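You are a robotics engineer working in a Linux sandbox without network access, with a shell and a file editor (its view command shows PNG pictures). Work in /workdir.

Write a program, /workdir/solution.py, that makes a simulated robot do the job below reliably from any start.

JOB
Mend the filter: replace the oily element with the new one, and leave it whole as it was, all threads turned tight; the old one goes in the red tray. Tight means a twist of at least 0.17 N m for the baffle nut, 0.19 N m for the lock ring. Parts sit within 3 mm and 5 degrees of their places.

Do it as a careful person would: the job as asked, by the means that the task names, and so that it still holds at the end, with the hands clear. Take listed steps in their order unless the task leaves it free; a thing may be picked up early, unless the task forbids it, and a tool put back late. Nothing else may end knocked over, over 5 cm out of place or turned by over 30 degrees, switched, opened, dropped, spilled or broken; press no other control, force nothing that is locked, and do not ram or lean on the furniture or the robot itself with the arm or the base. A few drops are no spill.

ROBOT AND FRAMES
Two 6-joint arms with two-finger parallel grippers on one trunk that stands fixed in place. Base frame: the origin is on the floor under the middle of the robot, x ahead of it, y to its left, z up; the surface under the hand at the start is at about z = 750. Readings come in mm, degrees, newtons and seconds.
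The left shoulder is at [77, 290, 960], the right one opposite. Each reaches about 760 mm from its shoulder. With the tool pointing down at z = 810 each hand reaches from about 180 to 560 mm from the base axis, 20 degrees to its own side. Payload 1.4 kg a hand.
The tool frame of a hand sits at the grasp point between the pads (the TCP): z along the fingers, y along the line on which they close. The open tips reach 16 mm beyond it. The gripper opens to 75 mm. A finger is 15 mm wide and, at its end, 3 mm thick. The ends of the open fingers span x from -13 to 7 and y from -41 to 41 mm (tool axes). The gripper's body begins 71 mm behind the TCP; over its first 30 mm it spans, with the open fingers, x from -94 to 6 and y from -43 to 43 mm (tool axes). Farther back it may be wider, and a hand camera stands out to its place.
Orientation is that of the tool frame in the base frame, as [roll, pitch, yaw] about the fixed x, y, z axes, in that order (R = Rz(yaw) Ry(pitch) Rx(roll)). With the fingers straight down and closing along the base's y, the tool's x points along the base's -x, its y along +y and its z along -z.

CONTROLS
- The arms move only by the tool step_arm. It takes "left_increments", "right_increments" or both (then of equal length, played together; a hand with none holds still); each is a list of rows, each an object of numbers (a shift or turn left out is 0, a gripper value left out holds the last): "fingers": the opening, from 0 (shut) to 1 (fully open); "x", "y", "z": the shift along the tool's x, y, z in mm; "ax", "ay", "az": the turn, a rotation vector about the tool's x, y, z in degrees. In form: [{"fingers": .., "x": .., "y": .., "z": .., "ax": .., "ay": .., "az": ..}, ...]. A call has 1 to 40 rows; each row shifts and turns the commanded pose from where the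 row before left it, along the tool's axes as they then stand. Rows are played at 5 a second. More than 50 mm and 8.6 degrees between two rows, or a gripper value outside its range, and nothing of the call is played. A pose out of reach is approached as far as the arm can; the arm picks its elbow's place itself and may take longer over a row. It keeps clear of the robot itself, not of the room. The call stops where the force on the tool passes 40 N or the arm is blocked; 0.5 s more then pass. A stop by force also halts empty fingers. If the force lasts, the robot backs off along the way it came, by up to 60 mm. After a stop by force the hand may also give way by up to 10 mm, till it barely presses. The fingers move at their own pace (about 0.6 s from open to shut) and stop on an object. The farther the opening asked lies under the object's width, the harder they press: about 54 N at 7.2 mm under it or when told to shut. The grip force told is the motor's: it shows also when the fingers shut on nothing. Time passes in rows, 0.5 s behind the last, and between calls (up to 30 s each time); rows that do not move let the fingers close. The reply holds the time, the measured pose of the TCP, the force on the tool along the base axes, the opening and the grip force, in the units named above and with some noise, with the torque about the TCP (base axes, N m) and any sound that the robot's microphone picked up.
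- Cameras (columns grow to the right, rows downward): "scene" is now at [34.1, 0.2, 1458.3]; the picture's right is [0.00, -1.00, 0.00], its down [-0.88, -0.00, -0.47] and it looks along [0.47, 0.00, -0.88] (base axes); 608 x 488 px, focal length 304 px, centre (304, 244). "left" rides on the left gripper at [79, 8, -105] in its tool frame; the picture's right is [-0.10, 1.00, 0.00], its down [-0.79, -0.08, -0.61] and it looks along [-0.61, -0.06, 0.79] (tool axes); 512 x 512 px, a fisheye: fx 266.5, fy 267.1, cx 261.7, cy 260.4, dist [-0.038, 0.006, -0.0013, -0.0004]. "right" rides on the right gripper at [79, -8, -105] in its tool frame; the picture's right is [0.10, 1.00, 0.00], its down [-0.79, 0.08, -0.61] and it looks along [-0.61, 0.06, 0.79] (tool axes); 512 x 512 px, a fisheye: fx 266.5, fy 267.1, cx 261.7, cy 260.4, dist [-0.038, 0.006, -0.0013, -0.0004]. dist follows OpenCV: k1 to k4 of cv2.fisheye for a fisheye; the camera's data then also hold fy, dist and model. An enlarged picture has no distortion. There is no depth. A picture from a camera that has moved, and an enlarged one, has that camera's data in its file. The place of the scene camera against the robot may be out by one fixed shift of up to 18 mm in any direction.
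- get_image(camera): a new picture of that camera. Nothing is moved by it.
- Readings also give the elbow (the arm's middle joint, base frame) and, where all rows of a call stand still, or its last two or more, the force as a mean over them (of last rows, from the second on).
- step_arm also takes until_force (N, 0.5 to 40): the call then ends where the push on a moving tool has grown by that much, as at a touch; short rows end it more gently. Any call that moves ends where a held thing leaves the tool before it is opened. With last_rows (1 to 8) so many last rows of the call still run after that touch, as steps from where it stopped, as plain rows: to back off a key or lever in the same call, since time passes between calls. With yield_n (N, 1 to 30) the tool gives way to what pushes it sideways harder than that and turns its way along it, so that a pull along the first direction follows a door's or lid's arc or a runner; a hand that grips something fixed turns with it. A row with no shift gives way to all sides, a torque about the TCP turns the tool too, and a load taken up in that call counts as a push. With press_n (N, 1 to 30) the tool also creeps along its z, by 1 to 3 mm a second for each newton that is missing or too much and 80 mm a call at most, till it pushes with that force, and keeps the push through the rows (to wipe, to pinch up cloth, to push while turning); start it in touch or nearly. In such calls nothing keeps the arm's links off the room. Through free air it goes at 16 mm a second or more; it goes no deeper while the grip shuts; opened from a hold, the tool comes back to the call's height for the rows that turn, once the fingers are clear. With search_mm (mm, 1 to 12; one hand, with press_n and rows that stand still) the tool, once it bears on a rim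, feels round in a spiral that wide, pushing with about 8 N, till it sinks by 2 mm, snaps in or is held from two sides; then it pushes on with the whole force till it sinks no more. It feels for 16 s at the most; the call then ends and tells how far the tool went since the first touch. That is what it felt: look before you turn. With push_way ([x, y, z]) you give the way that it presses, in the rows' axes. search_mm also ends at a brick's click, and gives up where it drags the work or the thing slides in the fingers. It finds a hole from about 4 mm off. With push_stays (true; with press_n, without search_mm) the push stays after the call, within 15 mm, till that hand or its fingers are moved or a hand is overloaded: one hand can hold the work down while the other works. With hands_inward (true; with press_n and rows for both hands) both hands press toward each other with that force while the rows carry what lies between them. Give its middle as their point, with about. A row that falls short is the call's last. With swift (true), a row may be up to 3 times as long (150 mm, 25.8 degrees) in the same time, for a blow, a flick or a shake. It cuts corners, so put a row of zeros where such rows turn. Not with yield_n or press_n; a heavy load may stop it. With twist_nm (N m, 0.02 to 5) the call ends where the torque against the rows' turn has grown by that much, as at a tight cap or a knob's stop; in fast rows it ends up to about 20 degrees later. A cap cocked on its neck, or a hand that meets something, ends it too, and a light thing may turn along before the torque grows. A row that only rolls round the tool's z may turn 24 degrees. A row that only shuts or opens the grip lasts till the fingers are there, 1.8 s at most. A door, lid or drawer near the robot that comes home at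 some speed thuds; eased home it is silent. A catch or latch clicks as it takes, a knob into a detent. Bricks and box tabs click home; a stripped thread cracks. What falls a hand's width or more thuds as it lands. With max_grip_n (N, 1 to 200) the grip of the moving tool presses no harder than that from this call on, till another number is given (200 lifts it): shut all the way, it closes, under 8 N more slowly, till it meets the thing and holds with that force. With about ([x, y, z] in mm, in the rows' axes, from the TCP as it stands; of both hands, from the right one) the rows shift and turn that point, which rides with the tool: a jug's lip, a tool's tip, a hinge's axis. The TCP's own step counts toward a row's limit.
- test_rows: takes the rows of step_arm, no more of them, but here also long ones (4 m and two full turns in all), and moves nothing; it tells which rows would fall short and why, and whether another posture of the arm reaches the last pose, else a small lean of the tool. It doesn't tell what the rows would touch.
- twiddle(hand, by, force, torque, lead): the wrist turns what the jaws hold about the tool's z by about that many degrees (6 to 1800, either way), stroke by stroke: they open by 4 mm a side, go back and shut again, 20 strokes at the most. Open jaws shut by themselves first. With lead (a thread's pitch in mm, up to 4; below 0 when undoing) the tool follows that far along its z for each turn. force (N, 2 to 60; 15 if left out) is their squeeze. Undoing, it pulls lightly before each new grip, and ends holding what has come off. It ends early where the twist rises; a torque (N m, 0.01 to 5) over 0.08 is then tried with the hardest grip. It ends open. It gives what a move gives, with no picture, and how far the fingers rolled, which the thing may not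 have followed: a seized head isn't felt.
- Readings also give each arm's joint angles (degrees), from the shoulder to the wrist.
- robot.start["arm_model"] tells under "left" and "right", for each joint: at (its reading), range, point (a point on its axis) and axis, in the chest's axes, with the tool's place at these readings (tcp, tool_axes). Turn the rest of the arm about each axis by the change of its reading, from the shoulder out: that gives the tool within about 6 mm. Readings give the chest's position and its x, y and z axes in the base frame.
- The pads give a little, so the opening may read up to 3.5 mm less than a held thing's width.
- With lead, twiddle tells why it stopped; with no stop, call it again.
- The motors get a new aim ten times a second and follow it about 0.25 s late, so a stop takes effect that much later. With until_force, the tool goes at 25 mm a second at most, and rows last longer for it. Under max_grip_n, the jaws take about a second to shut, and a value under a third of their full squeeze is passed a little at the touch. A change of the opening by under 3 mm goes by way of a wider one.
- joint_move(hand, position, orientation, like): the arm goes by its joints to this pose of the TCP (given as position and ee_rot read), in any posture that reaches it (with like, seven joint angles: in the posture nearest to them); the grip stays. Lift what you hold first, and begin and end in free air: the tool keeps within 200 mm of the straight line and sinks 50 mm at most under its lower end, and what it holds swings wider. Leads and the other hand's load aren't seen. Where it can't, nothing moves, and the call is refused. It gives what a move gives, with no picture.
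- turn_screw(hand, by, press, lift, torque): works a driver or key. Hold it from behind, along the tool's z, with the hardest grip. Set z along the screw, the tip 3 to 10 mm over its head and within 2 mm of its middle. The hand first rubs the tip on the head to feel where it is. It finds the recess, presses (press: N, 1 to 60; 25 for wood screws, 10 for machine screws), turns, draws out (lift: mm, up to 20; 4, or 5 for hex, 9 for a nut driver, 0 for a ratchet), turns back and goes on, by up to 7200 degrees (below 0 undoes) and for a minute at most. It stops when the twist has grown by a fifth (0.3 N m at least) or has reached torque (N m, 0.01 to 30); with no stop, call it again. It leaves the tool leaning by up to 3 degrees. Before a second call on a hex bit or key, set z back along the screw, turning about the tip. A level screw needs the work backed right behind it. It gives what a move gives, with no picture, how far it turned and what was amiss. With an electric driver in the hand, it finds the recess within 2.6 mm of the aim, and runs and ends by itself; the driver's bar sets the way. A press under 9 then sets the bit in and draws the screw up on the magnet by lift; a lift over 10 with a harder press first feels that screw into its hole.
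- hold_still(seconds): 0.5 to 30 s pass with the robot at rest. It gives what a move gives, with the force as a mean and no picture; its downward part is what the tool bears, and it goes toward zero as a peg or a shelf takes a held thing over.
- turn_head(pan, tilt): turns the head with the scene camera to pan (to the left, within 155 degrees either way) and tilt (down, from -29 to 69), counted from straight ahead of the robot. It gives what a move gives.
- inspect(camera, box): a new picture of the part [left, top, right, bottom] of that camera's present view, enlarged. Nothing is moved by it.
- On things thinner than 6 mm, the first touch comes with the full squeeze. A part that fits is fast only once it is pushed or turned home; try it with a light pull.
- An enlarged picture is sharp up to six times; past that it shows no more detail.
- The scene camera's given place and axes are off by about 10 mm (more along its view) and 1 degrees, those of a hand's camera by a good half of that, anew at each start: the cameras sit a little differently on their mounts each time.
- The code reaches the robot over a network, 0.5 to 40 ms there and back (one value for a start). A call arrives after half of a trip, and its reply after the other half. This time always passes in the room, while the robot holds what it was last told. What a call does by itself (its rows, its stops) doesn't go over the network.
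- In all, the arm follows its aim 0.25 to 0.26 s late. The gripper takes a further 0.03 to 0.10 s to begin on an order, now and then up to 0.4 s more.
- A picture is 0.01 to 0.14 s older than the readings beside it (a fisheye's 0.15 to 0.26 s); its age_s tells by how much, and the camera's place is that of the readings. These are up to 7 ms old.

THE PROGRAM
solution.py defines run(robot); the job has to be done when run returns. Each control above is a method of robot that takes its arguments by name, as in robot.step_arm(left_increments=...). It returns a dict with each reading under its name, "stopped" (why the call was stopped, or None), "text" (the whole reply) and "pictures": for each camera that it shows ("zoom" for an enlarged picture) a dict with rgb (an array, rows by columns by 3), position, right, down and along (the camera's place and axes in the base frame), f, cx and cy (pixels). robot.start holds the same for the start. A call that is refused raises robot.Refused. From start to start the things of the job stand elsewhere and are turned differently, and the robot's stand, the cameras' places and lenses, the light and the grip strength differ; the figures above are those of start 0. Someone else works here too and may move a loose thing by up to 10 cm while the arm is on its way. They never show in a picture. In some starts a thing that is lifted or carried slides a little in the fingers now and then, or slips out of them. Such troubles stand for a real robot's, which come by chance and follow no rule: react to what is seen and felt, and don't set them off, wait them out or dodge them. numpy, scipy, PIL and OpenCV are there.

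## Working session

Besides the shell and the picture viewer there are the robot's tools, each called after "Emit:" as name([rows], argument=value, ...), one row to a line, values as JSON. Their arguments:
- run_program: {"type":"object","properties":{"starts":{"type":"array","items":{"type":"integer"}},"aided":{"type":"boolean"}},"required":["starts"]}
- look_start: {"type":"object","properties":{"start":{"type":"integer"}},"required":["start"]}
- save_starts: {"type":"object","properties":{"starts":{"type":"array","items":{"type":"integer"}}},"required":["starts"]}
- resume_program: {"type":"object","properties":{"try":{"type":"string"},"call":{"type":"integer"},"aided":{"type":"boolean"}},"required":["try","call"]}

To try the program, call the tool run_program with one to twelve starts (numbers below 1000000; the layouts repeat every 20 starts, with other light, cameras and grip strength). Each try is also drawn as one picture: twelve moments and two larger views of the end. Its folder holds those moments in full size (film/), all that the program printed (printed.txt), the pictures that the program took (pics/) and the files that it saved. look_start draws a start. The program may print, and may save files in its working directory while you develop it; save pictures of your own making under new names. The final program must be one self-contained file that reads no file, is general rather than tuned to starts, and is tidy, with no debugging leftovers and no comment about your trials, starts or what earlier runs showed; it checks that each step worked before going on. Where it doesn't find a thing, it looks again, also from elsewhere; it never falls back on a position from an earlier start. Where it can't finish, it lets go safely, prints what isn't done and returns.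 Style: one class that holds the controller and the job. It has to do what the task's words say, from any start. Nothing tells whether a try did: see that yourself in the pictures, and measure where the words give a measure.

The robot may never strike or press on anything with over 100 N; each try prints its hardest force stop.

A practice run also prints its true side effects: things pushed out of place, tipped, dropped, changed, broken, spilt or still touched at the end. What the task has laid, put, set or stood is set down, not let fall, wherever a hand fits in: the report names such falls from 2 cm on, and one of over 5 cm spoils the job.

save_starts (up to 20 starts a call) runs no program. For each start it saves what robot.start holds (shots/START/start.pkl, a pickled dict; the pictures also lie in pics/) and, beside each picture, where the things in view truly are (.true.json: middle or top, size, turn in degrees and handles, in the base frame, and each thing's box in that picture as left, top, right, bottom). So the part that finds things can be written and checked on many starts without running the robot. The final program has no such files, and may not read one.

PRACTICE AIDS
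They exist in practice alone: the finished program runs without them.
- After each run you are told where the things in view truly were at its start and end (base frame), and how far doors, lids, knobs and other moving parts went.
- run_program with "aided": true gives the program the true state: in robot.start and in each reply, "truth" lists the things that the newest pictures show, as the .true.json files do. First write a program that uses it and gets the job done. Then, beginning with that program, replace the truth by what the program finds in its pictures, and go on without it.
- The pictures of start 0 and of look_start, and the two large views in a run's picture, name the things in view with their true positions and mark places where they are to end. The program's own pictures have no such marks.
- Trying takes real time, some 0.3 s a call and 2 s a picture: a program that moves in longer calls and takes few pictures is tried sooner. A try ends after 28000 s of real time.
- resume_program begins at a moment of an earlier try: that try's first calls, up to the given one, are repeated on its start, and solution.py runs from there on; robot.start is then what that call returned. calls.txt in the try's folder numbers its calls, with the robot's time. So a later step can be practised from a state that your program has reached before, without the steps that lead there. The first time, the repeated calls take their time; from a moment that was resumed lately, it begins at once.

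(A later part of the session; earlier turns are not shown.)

```bash
cd /workdir && cat job.py dev2.py mk2.py off2.py
```

```text
    # ------------------------------------------------------ moving the parts
    def arrive(self, arm, pose, pace):
        """A slow move that ends within about a millimetre of a pose."""
        self.move(arm, pose, pace)
        for _ in range(2):
            if np.linalg.norm(self.tool(arm)[:3, 3] - pose[:3, 3]) > 1.3:
                self.settle(arm, pose)

    def hover(self, arm, thing, foot, lean):
        """Brings the hand above a point where a thing stands or is to stand. Returns its heading."""
        heading = self.heading_for(arm, thing, foot, lean)
        if heading is None:
            raise RuntimeError(f'the {arm.side} hand has no room for the {thing.name}')
        self.travel(arm, grasp_pose(foot + (thing.hold + self.lift_for(thing, foot)) * UP, heading, lean))
        return heading

    def pass_to(self, thing, bearer):
        """Notes that a hand, the filter head, the tray or the board (None) now bears a thing."""
        pose, thing.on = self.where(thing), bearer
        self.is_at(thing, pose)
        if thing is self.bowl:
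            self.ring.on = 'head' if bearer == 'head' else 'bowl'
            level = {'head': self.ring.seat + THREAD_LENGTH, None: 0}.get(bearer, self.ring.seat - self.bowl.seat)
            self.ring.pose = frame(level * UP)

    def pick(self, arm, thing, lean):
        """Finds a thing exactly, grasps it and lifts it free."""
        for _ in range(3):
            foot = self.where(thing)[:3, 3]
            heading = self.hover(arm, thing, foot, lean)
            self.open_to(arm, thing.width + SPARE)
            if thing.on == 'head':
                self.move(arm, grasp_pose(foot + (thing.height + 14) * UP, heading, lean), 8)
            if not (self.see_in_filter if thing.on == 'head' else self.see_standing)(arm, thing):
                raise RuntimeError(f'the {thing.name} is not where it was')
            if np.linalg.norm(self.where(thing)[:3, 3] - foot) < 8:
                break
        foot = self.where(thing)[:3, 3]
        pose = grasp_pose(foot + thing.hold * UP, heading, lean)
        self.arrive(arm, pose, 4)
        if not self.grip(arm, thing, CARRYING_SQUEEZE):
            raise RuntimeError(f'the fingers missed the {thing.name}')
        self.note('grip', thing.name, inv(pose) @ self.tool(arm), self.gap(arm))
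        bearer = thing.on
        self.pass_to(thing, arm.side)
        thing.pose[1, 3] = 0
        self.move(arm, raised(pose, 14), 3)
        if self.tool(arm)[2, 3] < pose[2, 3] + 5:
            self.move(arm, pose, 3)
            self.pass_to(thing, bearer)
            raise RuntimeError(f'the {thing.name} does not come free')
        self.move(arm, raised(pose, self.lift_for(thing, foot)), 5)
        self.see_held(arm, thing)

    def holding_pose(self, arm, thing, foot, heading, lean):
        """The tool's pose that brings the held thing's foot to a point, as nearly upright as the arm allows."""
        for share in (1, 0.5, 0):
            pose = hand_pose((0, 0, 0), heading, lean)
            pose = frame(turn=share * np.degrees(np.cross((pose @ thing.pose)[:3, 2], UP))) @ pose
            pose = frame(foot - (pose @ thing.pose)[:3, 3]) @ pose
            if all(solve(arm, raised(pose, rise), arm.angles, 2) is not None for rise in (0, self.lift_for(thing, foot))):
                break
        return pose

    def let_go(self, arm, thing, bearer, rise):
        self.pass_to(thing, bearer)
        self.open_to(arm, thing.width + SPARE)
        self.move(arm, raised(self.tool(arm), rise), 6)

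    def set_down(self, arm, thing, foot, lean, bearer=None):
        """Stands the held thing on a point of the board or the tray, and sees that it stands there."""
        heading = self.hover(arm, thing, foot, lean)
        self.see_held(arm, thing)
        pose = self.holding_pose(arm, thing, foot, heading, lean)
        self.move(arm, raised(pose, 16), 6)
        self.move(arm, raised(pose, -2.5), 2.5)
        self.note('down', thing.name, self.where(thing), self.reading[arm.side + '_contact_force'])
        if self.where(thing)[2, 3] > foot[2] + 5:
            raise RuntimeError(f'something is in the way of the {thing.name}')
        self.let_go(arm, thing, bearer, self.lift_for(thing, foot))
        self.is_at(thing, frame(foot))
        if not self.see_standing(arm, thing):
            raise RuntimeError(f'the {thing.name} does not stand where it was put')

    def put_in(self, arm, thing, lean):
        """Lowers the held part over the stud onto its place in the filter, and sees that it sits there."""
        level = thing.seat + (THREAD_LENGTH if thing is self.nut else 0)
        heading = self.hover(arm, thing, carry(self.head.pose, level * UP), lean)

        def pose_at(height, aside=(0, 0, 0)):
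            return self.holding_pose(arm, thing, carry(self.head.pose, height * UP) + aside, heading, lean)

        def height_now():
            return self.where(thing)[2, 3] - BOARD_Z

        def sight():
            self.see_held(arm, thing, self.see_filter(arm, (height_now() + 50) / 2))

        for height in sorted({STUD_TOP + 9, thing.gate + 9}, reverse=True):
            sight()
            self.move(arm, pose_at(height), 3)
        sight()
        snags = 0
        while height_now() > level + 2.5:
            aim = max(min(height_now(), thing.gate + 1) - 10, level - 2.5)
            self.move(arm, pose_at(aim), 2)
            self.note('lower', thing.name, inv(self.head.pose) @ self.where(thing), aim, self.reading[arm.side + '_contact_force'])
            if height_now() > aim + 5:
                snag, snags = height_now(), snags + 1
                if snags > 5:
                    raise RuntimeError(f'the {thing.name} does not go on')
                rounds = np.arange(1, 25) / 8
                spiral = [(1 + turn) * rot(360 * turn * UP)[:, 0] for turn in rounds] + [np.zeros(3)]
                self.follow(arm, [pose_at(max(snag - 7, level - 3), aside) for aside in spiral])
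                if height_now() > max(snag - 3, level + 2.5):
                    self.move(arm, pose_at(snag + 9), 3)
                    sight()
        self.move(arm, pose_at(level - 2.5), 2)
        self.let_go(arm, thing, 'head', thing.height - thing.hold + 14)
        thing.pose = frame(level * UP)
        if not self.see_in_filter(arm, thing) or abs(thing.pose[2, 3] - level) > 2 or tilt_of(thing.pose) > 5:
            raise RuntimeError(f'the {thing.name} does not sit right')

    def place_in(self, thing, holder):
        """Where a thing is to stand in the filter head or the tray."""
        return carry(holder.pose, (thing.seat if holder is self.head else TRAY_FLOOR) * UP)

    def plan(self, thing, holder):
        """Arm, lean and the spot on the board to take a thing to; the spot is None if it can go straight to its holder."""
        source = self.where(thing)[:3, 3]
        goal = None if holder is None else self.place_in(thing, holder)
        stance = goal is not None and self.stance(thing, [source, goal])
        if stance:
            return *stance, None
        for spot in self.free_spots(thing):
            stance = self.stance(thing, [source, spot])
            if stance and (goal is None or self.stance(thing, [spot, goal])):
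                return *stance, spot
        raise RuntimeError(f'no hand can take the {thing.name} where it has to go')

    def bring(self, thing, holder=None):
        """Takes a thing into the filter head or the tray, or else to a free spot on the board."""
        arm = self.worker
        for _ in range(7):
            try:
                if thing.on not in self.arms:
                    arm, lean, spot = self.plan(thing, holder)
                    known = arm.calibrated
                    self.call_in(arm)
                    if not known:
                        continue
                    self.pick(arm, thing, lean)
                if spot is None and holder is self.tray:
                    self.find_tray(arm, thing, lean)
                if spot is None and self.heading_for(arm, thing, self.place_in(thing, holder), lean) is None:
                    spot = self.parking(arm, thing, lean)
                if spot is not None:
                    self.set_down(arm, thing, spot, lean)
                elif holder is self.tray:
                    self.set_down(arm, thing, self.place_in(thing, holder), lean, 'tray')
                else:
                    self.put_in(arm, thing, lean)
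                if spot is None or holder is None:
                    return
            except RuntimeError as trouble:
                print(f'Trying again: {trouble}.')
                self.recover(arm, thing)
                if thing.on in self.arms and spot is not None:
                    spot = self.parking(arm, thing, lean, spot)
        raise RuntimeError(f'the {thing.name} could not be brought to its place')

    def parking(self, arm, thing, lean, barred=None):
        """A free spot on which a hand can stand the thing that it holds."""
        if barred is not None:
            self.room = np.minimum(self.room, np.linalg.norm(MAP - barred, axis=-1) - thing.radius)
        for spot in self.free_spots(thing):
            if self.heading_for(arm, thing, spot, lean) is not None:
                return spot
        raise RuntimeError(f'there is no room on the board for the {thing.name}')

    def find_tray(self, arm, thing, lean):
        """Sees from above where the tray stands just now."""
        for _ in range(3):
            floor = self.place_in(thing, self.tray)
            if self.heading_for(arm, thing, floor, lean) is None:
                return
            self.hover(arm, thing, floor, lean)
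            if not self.see_standing(arm, self.tray):
                self.hunt(arm, self.tray)
            elif np.linalg.norm(self.place_in(thing, self.tray) - floor) < 15:
                return
        raise RuntimeError('the tray was not found')

    def back_off(self, arm):
        """Lifts the hand straight up, clear of the filter and the things on the board."""
        pose = self.tool(arm)
        near = np.linalg.norm(pose[:2, 3] - self.head.pose[:2, 3]) < 40
        lowest = min([pose[2, 3] - 16] + [self.where(thing)[2, 3] for thing in self.borne_by(arm.side)])
        for rise in np.arange(BOARD_Z + (STUD_TOP + 20 if near else 40) - lowest, 0, -10):
            if solve(arm, raised(pose, rise), arm.angles, 2) is not None:
                return self.move(arm, raised(pose, rise), 6)

    def recover(self, arm, thing):
        """After a mishap: gets the hand clear, and finds out where the thing now is."""
        if thing.on == arm.side and self.gap(arm) > thing.width - 6:
            return self.back_off(arm)
        over_filter = np.linalg.norm(self.where(thing)[:2, 3] - self.head.pose[:2, 3]) < 25
        if thing.on == arm.side:
            self.pass_to(thing, None)
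            thing.pose = frame(np.r_[thing.pose[:2, 3], BOARD_Z])
        self.open_to(arm, 75)
        self.back_off(arm)
        if over_filter:
            self.pass_to(thing, 'head')
            thing.pose = frame(thing.seat * UP)
            if self.see_in_filter(arm, thing):
                return
            self.pass_to(thing, None)
        self.hunt(arm, thing)

    # ------------------------------------------------------------- the threads
    def engage(self, thing):
        """Brings the open fingers to a threaded part. Returns the lean and the range of headings for turning it."""
        arm = self.worker
        self.call_in(arm)
        point = carry(self.head.pose, (thing.seat + thing.hold) * UP)
        middle = bearing(arm, point)

        def reaches(swing, lean, rises=(0, THREAD_LENGTH)):
            return all(solve(arm, grasp_pose(point + rise * UP, middle + swing, lean), margin=3) is not None for rise in rises)

        over = STUD_TOP + 20 - thing.seat - thing.hold
        for lean in LEANS:
            low, high = (way * max([0] + list(takewhile(lambda swing: reaches(way * swing, lean), range(15, 76, 15)))) for way in (-1, 1))
            if high - low >= 75 and reaches(0, lean, (0, over)):
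                self.travel(arm, grasp_pose(point + over * UP, middle, lean))
                self.open_to(arm, thing.width + 18)
                self.see_filter(arm, 60)
                self.move(arm, grasp_pose(self.hold_point(thing), middle, lean), 5)
                return SimpleNamespace(arm=arm, thing=thing, lean=lean, low=middle + low, high=middle + high, middle=middle, heading=middle)
        raise RuntimeError(f'the {thing.name} is out of reach')

    def hold_point(self, thing):
        return carry(self.head.pose, (thing.pose[2, 3] + thing.hold) * UP)

    def swing(self, grasp, heading, gripping=False):
        """Turns the hand about the filter's axis to a heading; if it grips the part, it follows the thread."""
        thing, start, poses = grasp.thing, grasp.heading, []
        count = int(abs(heading - start) / (6 if gripping else 7)) + 1
        for i in range(count):
            if gripping:
                level = thing.pose[2, 3] + thing.pitch * (heading - start) / 360 / count
                thing.pose = frame(np.clip(level, thing.seat, thing.seat + THREAD_LENGTH) * UP)
            poses.append(grasp_pose(self.hold_point(thing), start + (heading - start) * (i + 1) / count, grasp.lean))
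        self.follow(grasp.arm, poses)
        grasp.heading = heading

    def take_hold(self, grasp, heading, squeeze):
        self.swing(grasp, heading)
        if not self.grip(grasp.arm, grasp.thing, squeeze):
            raise RuntimeError(f'the fingers missed the {grasp.thing.name}')

    def spin(self, grasp, turns):
        """Turns a part stroke by stroke, anticlockwise if turns is positive. Screwing on ends where it gets hard."""
        arm, thing, left = grasp.arm, grasp.thing, 360 * abs(turns)
        while left > 0:
            stroke = min(left, grasp.high - grasp.low)
            seated = turns > 0 and thing.pose[2, 3] < thing.seat + 0.6 * thing.pitch
            self.take_hold(grasp, grasp.low if turns > 0 else grasp.high, thing.firm if seated else thing.light)
            self.swing(grasp, grasp.heading + np.sign(turns) * stroke, True)
            left = 0 if turns < 0 and self.twist(arm) > 0.28 else left - stroke
            self.note('stroke', thing.name, self.twist(arm), self.gap(arm))
            self.open_to(arm, thing.width + 18)

    def level_of(self, grasp):
        """How far a threaded part is seen to stand above its seat."""
        for heading in (grasp.middle, grasp.middle + 30, grasp.middle - 30):
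            self.swing(grasp, np.clip(heading, grasp.low, grasp.high))
            if self.see_in_filter(grasp.arm, grasp.thing):
                return grasp.thing.pose[2, 3] - grasp.thing.seat
        raise RuntimeError(f'the {grasp.thing.name} does not show on its thread')

    def pull_tight(self, grasp):
        """Turns a part on in small steps till the wrist feels it tight. Returns the twist reached."""
        arm, most = grasp.arm, 0.0
        for _ in range(5):
            self.take_hold(grasp, grasp.high, grasp.thing.firm)
            while most < TIGHT and grasp.heading > grasp.low + 8:
                self.swing(grasp, grasp.heading - (7 if self.twist(arm) < 0.2 else 2.5), True)
                most = max(most, self.twist(arm))
            self.open_to(arm, grasp.thing.width + 18)
            if most > 0.8 * TIGHT:
                break
        self.note('tight', grasp.thing.name, most, grasp.heading - grasp.high)
        return most

    def unscrew(self, thing):
        """Turns a part till it is seen to have run off its thread."""
        grasp = self.engage(thing)
        for _ in range(4):
            self.spin(grasp, max(0, thing.seat + THREAD_LENGTH - thing.pose[2, 3]) / thing.pitch + 0.6)
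            if self.level_of(grasp) > THREAD_LENGTH - 0.8:
                return self.back_off(grasp.arm)
        raise RuntimeError(f'the {thing.name} does not come off its thread')

    def screw_on(self, thing):
        """Runs a part down its thread and pulls it tight, and sees that it is down on its seat."""
        grasp, level = self.engage(thing), THREAD_LENGTH
        for _ in range(4):
            self.spin(grasp, min(0, 0.2 - level / thing.pitch))
            twist = self.pull_tight(grasp) if self.level_of(grasp) < 1.5 else 0
            level = self.level_of(grasp)
            if twist > 0.8 * TIGHT and level < 1:
                print(f'The {thing.name} is tight: {twist:.2f} N m at the wrist.')
                return self.back_off(grasp.arm)
            if level >= 1:
                self.spin(grasp, max(0, THREAD_LENGTH - level) / thing.pitch + 0.6)
                level = THREAD_LENGTH
        raise RuntimeError(f'the {thing.name} does not go down tight')

    # ------------------------------------------------------------------ the job
    def prepare(self):
        self.survey()
        self.worker = min(self.arms.values(), key=lambda arm: np.linalg.norm(self.head.pose[:3, 3] - carry(arm.chest, arm.points[0])))
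        self.call_in(self.worker)
        for thing in (self.tray, self.new):
            if thing.pose is None:
                self.hunt(self.worker, thing)

    def steps(self):
        return [('find the filter, the tray and the new element', self.prepare),
                ('unscrew the lock ring', lambda: self.unscrew(self.ring)),
                ('take off the bowl with its guard and ring', lambda: self.bring(self.bowl)),
                ('unscrew the baffle nut', lambda: self.unscrew(self.nut)),
                ('take off the baffle nut', lambda: self.bring(self.nut)),
                ('take off the baffle', lambda: self.bring(self.baffle)),
                ('put the oily element in the red tray', lambda: self.bring(self.old, self.tray)),
                ('put in the new element', lambda: self.bring(self.new, self.head)),
                ('put the baffle back', lambda: self.bring(self.baffle, self.head)),
                ('put the baffle nut back', lambda: self.bring(self.nut, self.head)),
                ('tighten the baffle nut', lambda: self.screw_on(self.nut)),
                ('put back the bowl with its guard and ring', lambda: self.bring(self.bowl, self.head)),
                ('tighten the lock ring', lambda: self.screw_on(self.ring))]

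    def withdraw(self):
        """Stands down whatever is still held, and takes both hands clear."""
        for arm in self.arms.values():
            for thing in self.borne_by(arm.side):
                with suppress(RuntimeError, self.robot.Refused):
                    self.back_off(arm)
                    lean = tilt_of(self.tool(arm) @ frame(turn=(180, 0, 0)))
                    self.set_down(arm, thing, self.parking(arm, thing, lean), lean)
            with suppress(RuntimeError, self.robot.Refused):
                if not self.borne_by(arm.side):
                    self.open_to(arm, 75)
                if self.head.pose is not None:
                    self.back_off(arm)
                self.rest(arm)

    def run(self):
        steps = self.steps()
        try:
            while steps:
                self.note('STEP', steps[0][0])
                steps[0][1]()
                steps.pop(0)
            print('The filter has its new element and is closed tight; the oily one is in the red tray.')
        except (RuntimeError, self.robot.Refused) as trouble:
            print(f'Stopped: {trouble}. Not done: {"; ".join(words for words, _ in steps)}.')
        self.withdraw()


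def run(robot):
    FilterJob(robot).run()


# ---- DEV
import pickle,base64,zlib,time
np.set_printoptions(precision=2, suppress=True, linewidth=200)
STATE=None
class Log:
    def __init__(s,robot):
        s._r=robot;s.start=robot.start;s.Refused=robot.Refused;s.log=[('start',{},robot.start,'')];s.n=0;s.T={};s.lines=[];s.states={}
    def __getattr__(s,n):
        f=getattr(s._r,n)
        def g(**k):
            r=f(**k);s.n+=1
            q=dict(r);q['pictures']={c:dict(p,rgb=cv2.imencode('.png',p['rgb'])[1]) for c,p in r.get('pictures',{}).items()}
            if q['pictures']: s.T={t['name']:t for t in r.get('truth',[])}
            x=extra(r)
            if x and n not in('inspect','get_image'): s.lines.append('%d %s says: %s'%(s.n,n,x[:300]))
            s.log.append((n,k,q,''));return r
        return g
def extra(r):
    return ' | '.join(l for l in r['text'].split('\n') if l and not l.startswith(('left_','right_','chest','head pan','clock')) and 'allow a turn' not in l)
def fmt(a):
    if isinstance(a,np.ndarray) and a.shape==(4,4): return '%s%s'%(a[:3,3].round(1),rotvec(a).round(1))
    if isinstance(a,(float,np.floating)): return '%.2f'%a
    return str(a)
def note(J,*a):
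    R=J.robot;line='%d %.0fs '%(R.n,J.reading['clock'])+' '.join(fmt(x) for x in a)
    if a[0] in('level','stands','held','about','spot'):
        t=R.T.get({'bowl':'filter bowl','head':'filter head','tray':'scrap tray'}.get(a[1],a[1]));h=R.T.get('filter head')
        if t:
            line+=' TRUE %s tilt %s'%(t['centre'][:2]+[t['foot_top_z'][0]-759],t['tilt'])
            if h: line+=' rel %s'%(np.array(t['centre'][:2])-h['centre'][:2])
            if a[0]=='held': line+=' est rel %s'%((J.tool(J.arms[J.things[a[1]].on])@J.things[a[1]].pose@a[2])[:3,3]-J.head.pose[:3,3]).round(1)
            elif a[0]!='level' and J.head.pose is not None and a[2] is not None: line+=' est rel %s'%(a[2][:3,3]-J.head.pose[:3,3]).round(1)
    R.lines.append(line)
    if a[0]=='STEP': R.states[R.n]=(a[1],dump(J))
FilterJob.note=note
def dump(J):
    d={k:v for k,v in vars(J).items() if k not in('robot','things') and not (isinstance(v,SimpleNamespace) and hasattr(v,'solids'))}
    d['reading']={k:v for k,v in J.reading.items() if k!='pictures'}
    if d['room'] is not None: d['room']=d['room'].astype(np.float16)
    return zlib.compress(pickle.dumps((d,{n:{k:v for k,v in vars(t).items() if k not in PARTS[n]} for n,t in J.things.items()})))
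def undump(b,robot):
    d,T=pickle.loads(zlib.decompress(b));J=FilterJob.__new__(FilterJob);vars(J).update(d);J.robot=robot
    if J.room is not None: J.room=J.room.astype(np.float32)
    J.things={n:SimpleNamespace(**T[n],**PARTS[n]) for n in PARTS};J.head,J.tray,J.ring,J.bowl,J.nut,J.baffle,J.old,J.new=J.things.values();return J
_print=print
def run(robot):
    global print
    robot=Log(robot)
    def print(*a): robot.lines.append('%d PRINT '%robot.n+' '.join(map(str,a)));_print(robot.n,*a)
    try:
        if STATE:
            J=undump(base64.b64decode(STATE[2]),robot);robot.n=STATE[0]
            S=J.steps();i=[w for w,_ in S].index(STATE[1]);FilterJob.steps=lambda self:S[i:i+STATE[3]]
        else: J=FilterJob(robot)
        J.run()
    except Exception as e:
        import traceback;print('EXC',repr(e),[(f.name,f.lineno) for f in traceback.extract_tb(e.__traceback__)][-6:])
    finally:
        pickle.dump(robot.log,open('log.pkl','wb'));pickle.dump(robot.states,open('states.pkl','wb'));open('notes.txt','w').write('\n'.join(robot.lines)+'\n')
"python3 mk2.py [run_dir call [nsteps]] -> solution.py with dev logging (notes.txt, states.pkl, log.pkl)"
import sys,base64,pickle,zlib
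s=''.join(open(f).read() for f in ['vis.py','ctl.py','see.py','job.py','dev2.py'])
if len(sys.argv)>2:
    n=int(sys.argv[2]);w,b=pickle.load(open(sys.argv[1]+'/states.pkl','rb'))[n]
    s+='\nSTATE=(%d,%r,%r,%d)\n'%(n,w,base64.b64encode(b),int(sys.argv[3]) if len(sys.argv)>3 else 99)
compile(s,'solution.py','exec');open('solution.py','w').write(s)
exec(''.join(open('/workdir/'+f).read() for f in ['vis.py','ctl.py','see.py','job.py','dev2.py']))
import sys,glob
from PIL import Image
from lib0 import load,truth
def overlay(view,pose,k=1):
    p,solids,others=view
    M=marks_in(p,pose,solids,others,5);off,cl=find_edges(p,M,2.5);im=cv2.resize(p['rgb'],None,fx=k,fy=k,interpolation=cv2.INTER_CUBIC)
    for u,e,c in zip(M.pixels,off,cl):
        cv2.circle(im,(int((u[0]*k+(k-1)/2)*16),int((u[1]*k+(k-1)/2)*16)),14,(0,255,0) if abs(e)<1.2 and c>.3 else (255,0,0),-1,shift=4)
    return im
def sheet(ims,name,cols=3):
    h=max(m.shape[0] for m in ims);w=max(m.shape[1] for m in ims);M=np.zeros((h*((len(ims)+cols-1)//cols),w*min(cols,len(ims)),3),np.uint8)
    for i,m in enumerate(ims): M[h*(i//cols):,w*(i%cols):][:m.shape[0],:m.shape[1]]=m
    Image.fromarray(M).save(name)
class Stop(Exception): pass
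class Fake:
    "replays a log; raises Stop where the calls differ"
    class Refused(Exception): pass
    def __init__(s,L): s.L=L;s.start=L[0][2];s.n=0;s.T={};s.lines=[];s.states={};s.first=0
    def __getattr__(s,n):
        def g(**k):
            i=s.n-s.first+1
            if i>=len(s.L) or s.L[i][0]!=n or s.n>=s.last: raise Stop(s.n,n)
            s.n+=1;r=s.L[i][2]
            if r['pictures']: s.T={t['name']:t for t in r.get('truth',[])}
            return r
        return g
def replay(run,start=0,last=10**6,first=0):
    "returns job, list of (call, note args, view, fitted pose)"
    R=Fake(load(run));R.last=last;R.first=first;out=[];cur={}
    global refine
    if not hasattr(refine,'raw'):
        raw=refine
        def refine(views,pose,*a,**k):
            r=raw(views,pose,*a,**k);refine.fits.append((views[0],*r));return r
        refine.raw=raw
    refine.fits=[]
    def nt(J,*a):
        note(J,*a)
        if refine.fits and isinstance(a[-1],float):
            f=[x for x in refine.fits if x[2]==a[-1]]
            if f: out.append(SimpleNamespace(n=R.n,kind=a[0],name=a[1],view=f[-1][0],pose=f[-1][1],q=a[-1],T=R.T,line=R.lines[-1],head=J.head.pose))
        refine.fits=[]
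    FilterJob.note=nt
    if start:
        w,b=pickle.load(open(run+'/states.pkl','rb'))[start];J=undump(b,R);R.n=start;S=J.steps();S=S[[x for x,_ in S].index(w):]
    else: J=FilterJob(R);S=J.steps()
    try:
        for w,f in S: f()
    except (Stop,RuntimeError) as e: print('replay ended',repr(e))
    return J,out
```

```bash
cd /workdir && ls runs | tail -12 && cat an20.py && cat runs/025_start13/notes.txt | cut -c1-250
```

```text
019_start0
020_start0
021_start0
022_start0
023_start0
024_start0
025_start11
025_start13
025_start15
025_start19
025_start2
025_start9
exec(open('off2.py').read())
J,o=replay('runs/023_start0',0,9);J,o2=replay('runs/023_start0',223,276)
sel=[x for x in o+o2 if x.name=='tray']+[o2[-1]]
for x in sel: print(x.line[:100])
0 0s STEP find the filter, the tray and the new element
7 9s spot head [ 461.5 -127.7  759. ][ -0.   -0.  130.4] 0.53 TRUE [458.0, -122.0, 0.0] tilt 0 rel [0. 0.]
9 9s spot head [724.9 487.1 759. ][-0.  -0.  29.3] 0.13 TRUE [458.0, -122.0, 0.0] tilt 0 rel [0. 0.]
11 9s spot head [ 339.3 -245.3  759. ][ -0.   -0.  133.2] 0.26 TRUE [458.0, -122.0, 0.0] tilt 0 rel [0. 0.]
13 9s spot head [ 508.1 -229.9  759. ][ 0.  -0.  44.1] 0.10 TRUE [458.0, -122.0, 0.0] tilt 0 rel [0. 0.]
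15 9s spot tray [ 587.1 -262.   759. ][ -0.    0.  133.6] 0.50 TRUE [584.0, -256.0, 0.0] tilt 0 rel [ 126. -134.] est rel [ 125.6 -134.3    0. ]
17 9s spot tray [ 591.4 -245.4  759. ][ 0.   0.  43.3] 0.39 TRUE [584.0, -256.0, 0.0] tilt 0 rel [ 126. -134.] est rel [ 129.9 -117.7    0. ]
19 9s spot tray [ 557.9 -231.1  759. ][ -0.   -0.  133.2] 0.21 TRUE [584.0, -256.0, 0.0] tilt 0 rel [ 126. -134.] est rel [  96.4 -103.4    0. ]
21 9s spot tray [ 641.4 -200.9  759. ][  0.    0.  133.4] 0.20 TRUE [584.0, -256.0, 0.0] tilt 0 rel [ 126. -134.] est rel [179.8 -73.2   0. ]
23 9s spot new element [505.8  35.6 759. ][-0.  -0.  -8.9] 0.79 TRUE [506.0, 45.0, 0.0] tilt 0 rel [ 48. 167.] est rel [ 44.3 163.3   0. ]
30 38s mount right [ 2.9  5.5 -0.2][ 0.2 -0.2 -0.5] 0.90
34 56s sight right [ 12.8 -11.    1.9][-2.2 -0.8  0.4] 0.94
34 56s calib [-0.34  0.54  0.51  0.75  1.37 -0.02] [ 5.7 -3.3  4.7][-0.1  0.  -0. ] [0. 0. 0. 0. 0. 0.]
37 61s sight right [-1.2 -0.3 -0.4][-0.1  0.1 -0.1] 0.94
37 61s calib [0.46 0.75 0.74 0.37 1.45 0.8 ] [ 7.1 -9.3  7.4][-0.1  0.   0. ] [0.14 0.01 0.19 0.05 0.02 0.04]
40 67s sight right [ 2.   1.  -0.4][ 0.2 -0.3  0. ] 0.89
40 67s calib [ 0.16 -0.7   2.3   0.59  1.5   0.47] [18.  -1.   1.9][ 0.1 -0.3  0. ] [0.54 0.1  0.16 0.07 0.14 0.04]
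43 73s sight right [ 1.6 -0.3 -2.4][ 0.1  0.1 -0.1] 0.87
43 73s calib [ 0.26  0.33  1.76 -0.09  1.42  0.57] [12.5 -6.2  7.5][-0.  -0.2  0. ] [0.77 0.32 0.17 0.08 0.13 0.04]
46 79s sight right [-1.7  2.4 -0.5][ 0.3  0.1 -0. ] 0.93
46 79s calib [ 0.39  0.31  2.11 -0.22  1.27  0.72] [18.4 -7.   6.9][-0.  -0.5  0. ] [0.93 0.7  0.23 0.14 0.13 0.03]
49 84s sight right [-0.2  0.3 -0.2][-0. -0. -0.] 0.92
49 84s calib [ 0.39  0.34  2.05 -0.2   1.34  0.71] [17.8 -6.   7.2][ 0.  -0.5  0. ] [0.86 0.66 0.22 0.13 0.11 0.03]
49 84s STEP unscrew the lock ring
53 88s filter right [ 0.4 -0.1 -0.3][-0.  -0.   0.1] 0.88
57 103s stroke lock ring -0.10 59.00
61 117s stroke lock ring -0.08 59.00
65 131s stroke lock ring -0.16 59.40
69 145s stroke lock ring -0.06 59.80
73 159s stroke lock ring -0.11 59.00
77 173s stroke lock ring -0.10 59.60
81 187s stroke lock ring -0.06 59.50
85 201s stroke lock ring -0.05 59.20
89 213s stroke lock ring -0.07 59.30
93 217s filter right [0.1 1.6 0.6][ 0.  0. -0.] 0.78
93 217s level lock ring [-0.   0.  50.4][-0.5 -0.1  0. ] 0.74 TRUE [458.0, -122.0, 50.0] tilt 0 rel [0. 0.]
94 221s STEP take off the bowl with its guard and ring
99 227s filter right [-1.1 -1.5 -0.7][0. 0. 0.] 0.85
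99 227s level bowl [ 0.  -0.  54.2][-0.1  0.1  0. ] 0.82 TRUE [458.0, -122.0, 54.0] tilt 0 rel [0. 0.]
103 241s grip bowl [ 1.3  0.6 -0.8][-0.1  0.3 -0. ] 40.80
107 248s held bowl [0.6 0.1 0.5][-0.2 -0.6  0. ] 0.76 TRUE [458.0, -122.0, 129.0] tilt 0 rel [0. 0.] est rel [  0.7   1.7 129.7]
110 253s held bowl [0.1 0.2 0.3][-0.1  0.1  0. ] 0.81 TRUE [372.0, 31.0, 36.0] tilt 0 rel [-86. 153.] est rel [-86.  153.7  38.6]
112 257s down bowl [375.5  24.  761.6][  0.1  -0.  153. ] [3.1, 2.8, 4.5]
116 262s stands bowl [377.7  24.5 759. ][-0.  -0.  -9.4] 0.56 TRUE [373.0, 28.0, 0.0] tilt 0 rel [-85. 150.] est rel [-83.8 152.2   0. ]
116 262s STEP unscrew the baffle nut
120 268s filter right [ 1.  -0.1  0.4][ 0.  -0.   0.1] 0.90
124 280s stroke baffle nut -0.09 23.80
128 294s stroke baffle nut -0.05 23.80
132 307s stroke baffle nut -0.06 24.20
136 321s stroke baffle nut -0.08 23.90
140 334s stroke baffle nut -0.02 24.20
144 348s stroke baffle nut -0.09 23.80
148 362s stroke baffle nut -0.05 24.00
152 376s stroke baffle nut -0.01 23.90
156 390s stroke baffle nut -0.07 24.00
160 404s stroke baffle nut -0.08 23.90
164 418s stroke baffle nut -0.03 23.70
168 431s stroke baffle nut -0.05 23.90
172 445s stroke baffle nut -0.06 24.00
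176 459s stroke baffle nut -0.08 23.80
180 473s stroke baffle nut -0.08 23.70
184 486s stroke baffle nut -0.09 24.00
188 490s filter right [-0.7  0.3  0.7][0.  0.  0.1] 0.89
188 490s level baffle nut [ -0.1   0.  100.2][ 0.5 -0.5  0. ] 0.87 TRUE [458.0, -122.0, 100.0] tilt 0 rel [0. 0.]
189 493s STEP take off the baffle nut
194 497s filter right [-0.4 -0.2 -0.6][ 0. -0.  0.] 0.90
194 497s level baffle nut [ -0.1  -0.  100.2][ 0.5 -0.7  0. ] 0.86 TRUE [458.0, -122.0, 100.0] tilt 0 rel [0. 0.]
196 501s grip baffle nut [ 0.3 -0.  -0.1][-0.1  0.2 -0.1] 23.70
200 506s held baffle nut [ 0.1  0.3 -0.2][ 0.9  0.8 -0. ] 0.80 TRUE [456.0, -123.0, 129.0] tilt 0 rel [-2. -1.] est rel [ -1.3  -0.5 130.4]
203 510s held baffle nut [ 0.  -0.1 -0.1][-0.1  0.1 -0. ] 0.81 TRUE [317.0, -56.0, 38.0] tilt 0 rel [-141.   66.] est rel [-143.9   65.4   40.3]
205 515s down baffle nut [317.9 -63.3 761.3][  0.    0.4 150.1] [1.0, -0.9, 4.8]
209 519s stands baffle nut [320.4 -62.  759. ][-0.   0.  -3.2] 0.78 TRUE [318.0, -58.0, 0.0] tilt 0 rel [-140.   64.] est rel [-141.1   65.7    0. ]
209 519s STEP take off the baffle
214 527s filter right [ 0.7  0.3 -0.5][0.  0.  0.1] 0.91
214 527s level baffle [ 0. -0. 86.][ 0.6 -0.1 -0. ] 0.98 TRUE [458.0, -122.0, 86.0] tilt 0 rel [0. 0.]
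218 541s grip baffle [ 0.3 -0.5  0.4][0.  0.1 0. ] 32.40
222 546s held baffle [-0.2 -1.3  0.1][-1.   0.3  0. ] 0.89 TRUE [457.0, -122.0, 131.0] tilt 0 rel [-1.  0.] est rel [  1.2   0.8 131. ]
225 550s held baffle [0.1 0.2 0.1][0.1 0.  0. ] 0.88 TRUE [247.0, -2.0, 37.0] tilt 0 rel [-211.  120.] est rel [-212.3  120.2   38.6]
227 554s down baffle [248.8  -8.9 762. ][  0.1   0.3 165. ] [-2.4, -1.5, 5.7]
231 559s stands baffle [249.9  -6.7 759. ][ 0. -0.  6.] 0.41 TRUE [247.0, -3.0, 0.0] tilt 0 rel [-211.  119.] est rel [-211.6  120.9    0. ]
231 PRINT Trying again: the baffle does not stand where it was put.
235 563s about baffle [250.   -5.5 759. ][ 0. -0. -0.] 0.93 TRUE [247.0, -3.0, 0.0] tilt 0 rel [-211.  119.] est rel [-211.5  122.2   -0. ]
239 569s stands baffle [250.5  -7.5 759. ][ 0.  -0.  -4.1] 0.17 TRUE [247.0, -3.0, 0.0] tilt 0 rel [-211.  119.] est rel [-211.   120.2   -0. ]
239 PRINT Trying again: the baffle is not where it was.
244 574s about baffle [251.4  -6.4 759. ][ 0. -0. -0.] 0.93 TRUE [247.0, -3.0, 0.0] tilt 0 rel [-211.  119.] est rel [-210.1  121.3   -0. ]
248 579s stands baffle [251.3  -8.3 759. ][ 0. -0.  4.] 0.28 TRUE [247.0, -3.0, 0.0] tilt 0 rel [-211.  119.] est rel [-210.2  119.4   -0. ]
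248 PRINT Trying again: the baffle is not where it was.
253 585s about baffle [251.6  -6.5 759. ][ 0.  0. -0.] 0.93 TRUE [247.0, -3.0, 0.0] tilt 0 rel [-211.  119.] est rel [-209.9  121.2   -0. ]
257 590s stands baffle [250.4  -7.5 759. ][ 0.  -0.  -4.5] 0.38 TRUE [247.0, -3.0, 0.0] tilt 0 rel [-211.  119.] est rel [-211.1  120.2   -0. ]
257 PRINT Trying again: the baffle is not where it was.
262 596s about baffle [251.9  -6.8 759. ][ 0. -0. -0.] 0.94 TRUE [247.0, -3.0, 0.0] tilt 0 rel [-211.  119.] est rel [-209.6  120.9   -0. ]
266 601s stands baffle [250.4  -7.7 759. ][ 0.   0.  -4.1] 0.21 TRUE [247.0, -3.0, 0.0] tilt 0 rel [-211.  119.] est rel [-211.1  120.    -0. ]
266 PRINT Trying again: the baffle is not where it was.
270 606s about baffle [251.6  -6.7 758.9][ 0. -0. -0.] 0.92 TRUE [247.0, -3.0, 0.0] tilt 0 rel [-211.  119.] est rel [-209.9  121.    -0. ]
274 610s stands baffle [250.4  -7.4 759. ][ 0.  -0.   4.3] 0.21 TRUE [247.0, -3.0, 0.0] tilt 0 rel [-211.  119.] est rel [-211.2  120.3   -0. ]
274 PRINT Trying again: the baffle is not where it was.
279 616s about baffle [251.4  -6.5 759. ][ 0. -0. -0.] 0.93 TRUE [247.0, -3.0, 0.0] tilt 0 rel [-211.  119.] est rel [-210.1  121.2   -0. ]
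283 622s stands baffle [250.9  -8.1 759. ][ 0.  -0.   4.8] 0.38 TRUE [247.0, -3.0, 0.0] tilt 0 rel [-211.  119.] est rel [-210.6  119.6   -0. ]
283 PRINT Trying again: the baffle is not where it was.
288 627s about baffle [251.6  -6.5 759. ][ 0. -0. -0.] 0.93 TRUE [247.0, -3.0, 0.0] tilt 0 rel [-211.  119.] est rel [-209.9  121.2   -0. ]
288 PRINT Stopped: the baffle could not be brought to its place. Not done: take off the baffle; put the oily element in the red tray; put in the new element; put the baffle back; put the baffle nut back; tighten the baffle nut; put back the bowl with
```

```bash
cd /workdir && cat an18.py && python3 an18.py; cat lib0.py
```

```text
import json,numpy as np,glob
for s in range(20):
    T={}
    for f in glob.glob(f'shots/{s}/pics/*.true.json'):
        for t in json.load(open(f))['things']: T[t['name']]=t
    def d(n):
        if n not in T: return '%-28s'%'-'
        c=T[n]['centre'];return '(%4d,%4d) L%3d R%3d y%4d '%(c[0],c[1],np.hypot(c[0]-60,c[1]-300),np.hypot(c[0]-60,c[1]+300),T[n]['yaw'])
    print('%2d'%s,d('filter head'),'new',d('new element')[:22],'tray',d('scrap tray'),'board',T['filter kit board']['centre'],T['filter kit board']['yaw'],T['filter head']['foot_top_z'][0])
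 0 ( 368,  60) L390 R473 y -80  new ( 479, 135) L450 R603  tray ( 562,-158) L679 R521 y -46  board [445.0, 35.0, 757.0] -46.0 759.0
 1 ( 366,  65) L385 R476 y -44  new ( 364, 214) L315 R597  tray ( 549,-147) L662 R512 y -46  board [432.0, 46.0, 757.0] -46.0 759.0
 2 ( 310, 142) L295 R507 y -42  new ( 209, 258) L154 R577  tray ( 448, -56) L526 R458 y -45  board [329.0, 135.0, 757.0] -45.0 759.0
 3 ( 434,  57) L446 R517 y -56  new ( 355, 233) L302 R609  tray ( 544, -79) L614 R532 y -45  board [425.0, 112.0, 757.0] -45.0 759.0
 4 ( 440,  68) L445 R528 y -52  new ( 434, 261) L376 R674  tray ( 587, -91) L656 R566 y -44  board [464.0, 99.0, 757.0] -44.0 759.0
 5 ( 353, 146) L331 R533 y -54  new ( 265, 288) L205 R622  tray ( 522, -96) L608 R505 y -43  board [397.0, 92.0, 757.0] -43.0 759.0
 6 ( 445,  95) L436 R551 y -13  new ( 395, 264) L336 R655  tray ( 545, -49) L597 R546 y -45  board [424.0, 141.0, 757.0] -45.0 759.0
 7 ( 409, -25) L476 R444 y -64  new ( 316, 165) L289 R530  tray ( 550,-205) L703 R499 y -45  board [430.0, -14.0, 757.0] -45.0 759.0
 8 ( 373,  85) L379 R496 y -38  new ( 258, 284) L198 R616  tray ( 505,-101) L599 R487 y -45  board [384.0, 89.0, 757.0] -45.0 759.0
 9 ( 488,  50) L495 R552 y   2  new ( 420, 181) L379 R600  tray ( 630,-161) L733 R586 y -45  board [510.0, 30.0, 757.0] -45.0 759.0
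10 ( 354,  40) L392 R449 y -47  new ( 224, 228) L179 R552  tray ( 497,-159) L633 R459 y -44  board [373.0, 30.0, 757.0] -44.0 759.0
11 ( 372, 254) L315 R635 y -21  new ( 202, 387) L166 R701  tray ( 483,   5) L515 R521 y -43  board [357.0, 193.0, 757.0] -43.0 759.0
12 ( 373, 110) L366 R515 y -24  new ( 225,  53) L297 R389  tray ( 499,-174) L646 R456 y -46  board [384.0, 20.0, 757.0] -46.0 759.0
13 ( 458,-122) L580 R435 y -50  new ( 506,  45) L513 R563  tray ( 584,-256) L764 R525 y -47  board [470.0, -61.0, 757.0] -47.0 759.0
14 ( 399,  91) L398 R517 y -35  new ( 496, 143) L463 R621  tray ( 607,-109) L683 R579 y -44  board [484.0, 80.0, 757.0] -44.0 759.0
15 ( 443,  98) L433 R552 y -99  new ( 572, 162) L530 R689  tray ( 577, -96) L651 R555 y -46  board [461.0, 97.0, 757.0] -46.0 759.0
16 ( 396,  22) L436 R465 y -53  new ( 291, 137) L282 R494  tray ( 505,-159) L639 R466 y -46  board [388.0, 34.0, 757.0] -46.0 759.0
17 ( 427,  54) L441 R509 y -52  new ( 487, 139) L456 R612  tray ( 551, -61) L609 R546 y -43  board [423.0, 126.0, 757.0] -43.0 759.0
18 ( 359,   6) L419 R427 y -46  new ( 240,  89) L277 R428  tray ( 477,-145) L609 R444 y -46  board [361.0, 48.0, 757.0] -46.0 759.0
19 ( 435, 264) L376 R677 y -61  new ( 324, 152) L302 R523  tray ( 548, -10) L578 R567 y -46  board [430.0, 182.0, 757.0] -46.0 759.0
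import numpy as np, cv2, pickle
from scipy.spatial.transform import Rotation as Rot
from PIL import Image
def R_of(e): return Rot.from_euler('xyz',e,degrees=True).as_matrix()
def down(yaw): return R_of([180,0,180+yaw])
def project(p,P):
    P=np.atleast_2d(P)-p['position']
    c=np.stack([P@p['right'],P@p['down'],P@p['along']],1)
    if p.get('model')=='fisheye':
        r=np.hypot(c[:,0],c[:,1]);t=np.arctan2(r,c[:,2]);k=p['dist']
        td=t*(1+k[0]*t**2+k[1]*t**4+k[2]*t**6+k[3]*t**8);s=td/np.maximum(r,1e-9)
        return np.stack([p['cx']+p['f']*s*c[:,0],p['cy']+p['fy']*s*c[:,1]],1)
    return np.stack([p['cx']+p['f']*c[:,0]/c[:,2],p['cy']+p.get('fy',p['f'])*c[:,1]/c[:,2]],1)
class B:
    def __init__(s,robot):
        s.r=robot;s.last=robot.start
    def pose(s,h): return np.array(s.last[h+'_position'],float),R_of(s.last[h+'_ee_rot'])
    def do(s,name,**k):
        r=getattr(s.r,name)(**k)
        if 'left_position' in r: s.last=r
        return r
    def rows(s,h,p,R,step=30,ang=8,**extra):
        p0,R0=s.pose(h);rv=Rot.from_matrix(R0.T@R).as_rotvec()
        n=int(max(1,np.ceil(np.linalg.norm(p-p0)/step),np.ceil(np.degrees(np.linalg.norm(rv))/ang)))
        out=[];Rc=R0
        for i in range(n):
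            d=Rc.T@(p-p0)/n;a=np.degrees(rv)/n
            out.append(dict(x=d[0],y=d[1],z=d[2],ax=a[0],ay=a[1],az=a[2],**extra));Rc=Rc@Rot.from_rotvec(rv/n).as_matrix()
        return [{k:float(v) for k,v in r.items()} for r in out]
    def go(s,h,p,R,step=30,**k):
        return s.do('step_arm',**{h+'_increments':s.rows(h,np.array(p,float),R,step)},**k)
    def zoom(s,cam,pic,P,half):
        u=project(pic,np.array(P,float))[0]
        return s.do('inspect',camera=cam,box=[int(u[0]-half),int(u[1]-half),int(u[0]+half),int(u[1]+half)])
class Log:
    def __init__(s,robot):
        s._r=robot;s.start=robot.start;s.Refused=robot.Refused;s.log=[('start',{},robot.start,'')];s.tag=''
    def __getattr__(s,n):
        f=getattr(s._r,n)
        def g(**k):
            r=f(**k)
            q=dict(r);q['pictures']={c:dict(p,rgb=cv2.imencode('.png',p['rgb'])[1]) for c,p in r.get('pictures',{}).items()}
            s.log.append((n,k,q,s.tag));return r
        return g
    def save(s): pickle.dump(s.log,open('log.pkl','wb'))
def load(d):
    L=pickle.load(open(d+'/log.pkl','rb'))
    for n,k,r,t in L:
        for p in r.get('pictures',{}).values():
            if p['rgb'].ndim<3: p['rgb']=cv2.imdecode(p['rgb'],1)
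    return L
def truth(r,name):
    for t in r.get('truth',[]):
        if t['name']==name: return t
def window(b,cam,P,f):
    "enlarged view with about focal length f centred on P"
    h=cam;p0,R0=b.pose(h);s=1 if h=='left' else -1
    right=np.array([-.10*s,.995,0]);al=np.array([-.61,-.06*s,.79]);dn=np.cross(al,right)
    pic=dict(position=p0+R0@np.array([79,8*s,-105.]),right=R0@right,down=R0@dn,along=R0@al,**{k:b.r.start['pictures'][h][k] for k in('f','fy','cx','cy','dist','model')})
    return b.zoom(cam,pic,P,256*pic['f']/f*.92)
```

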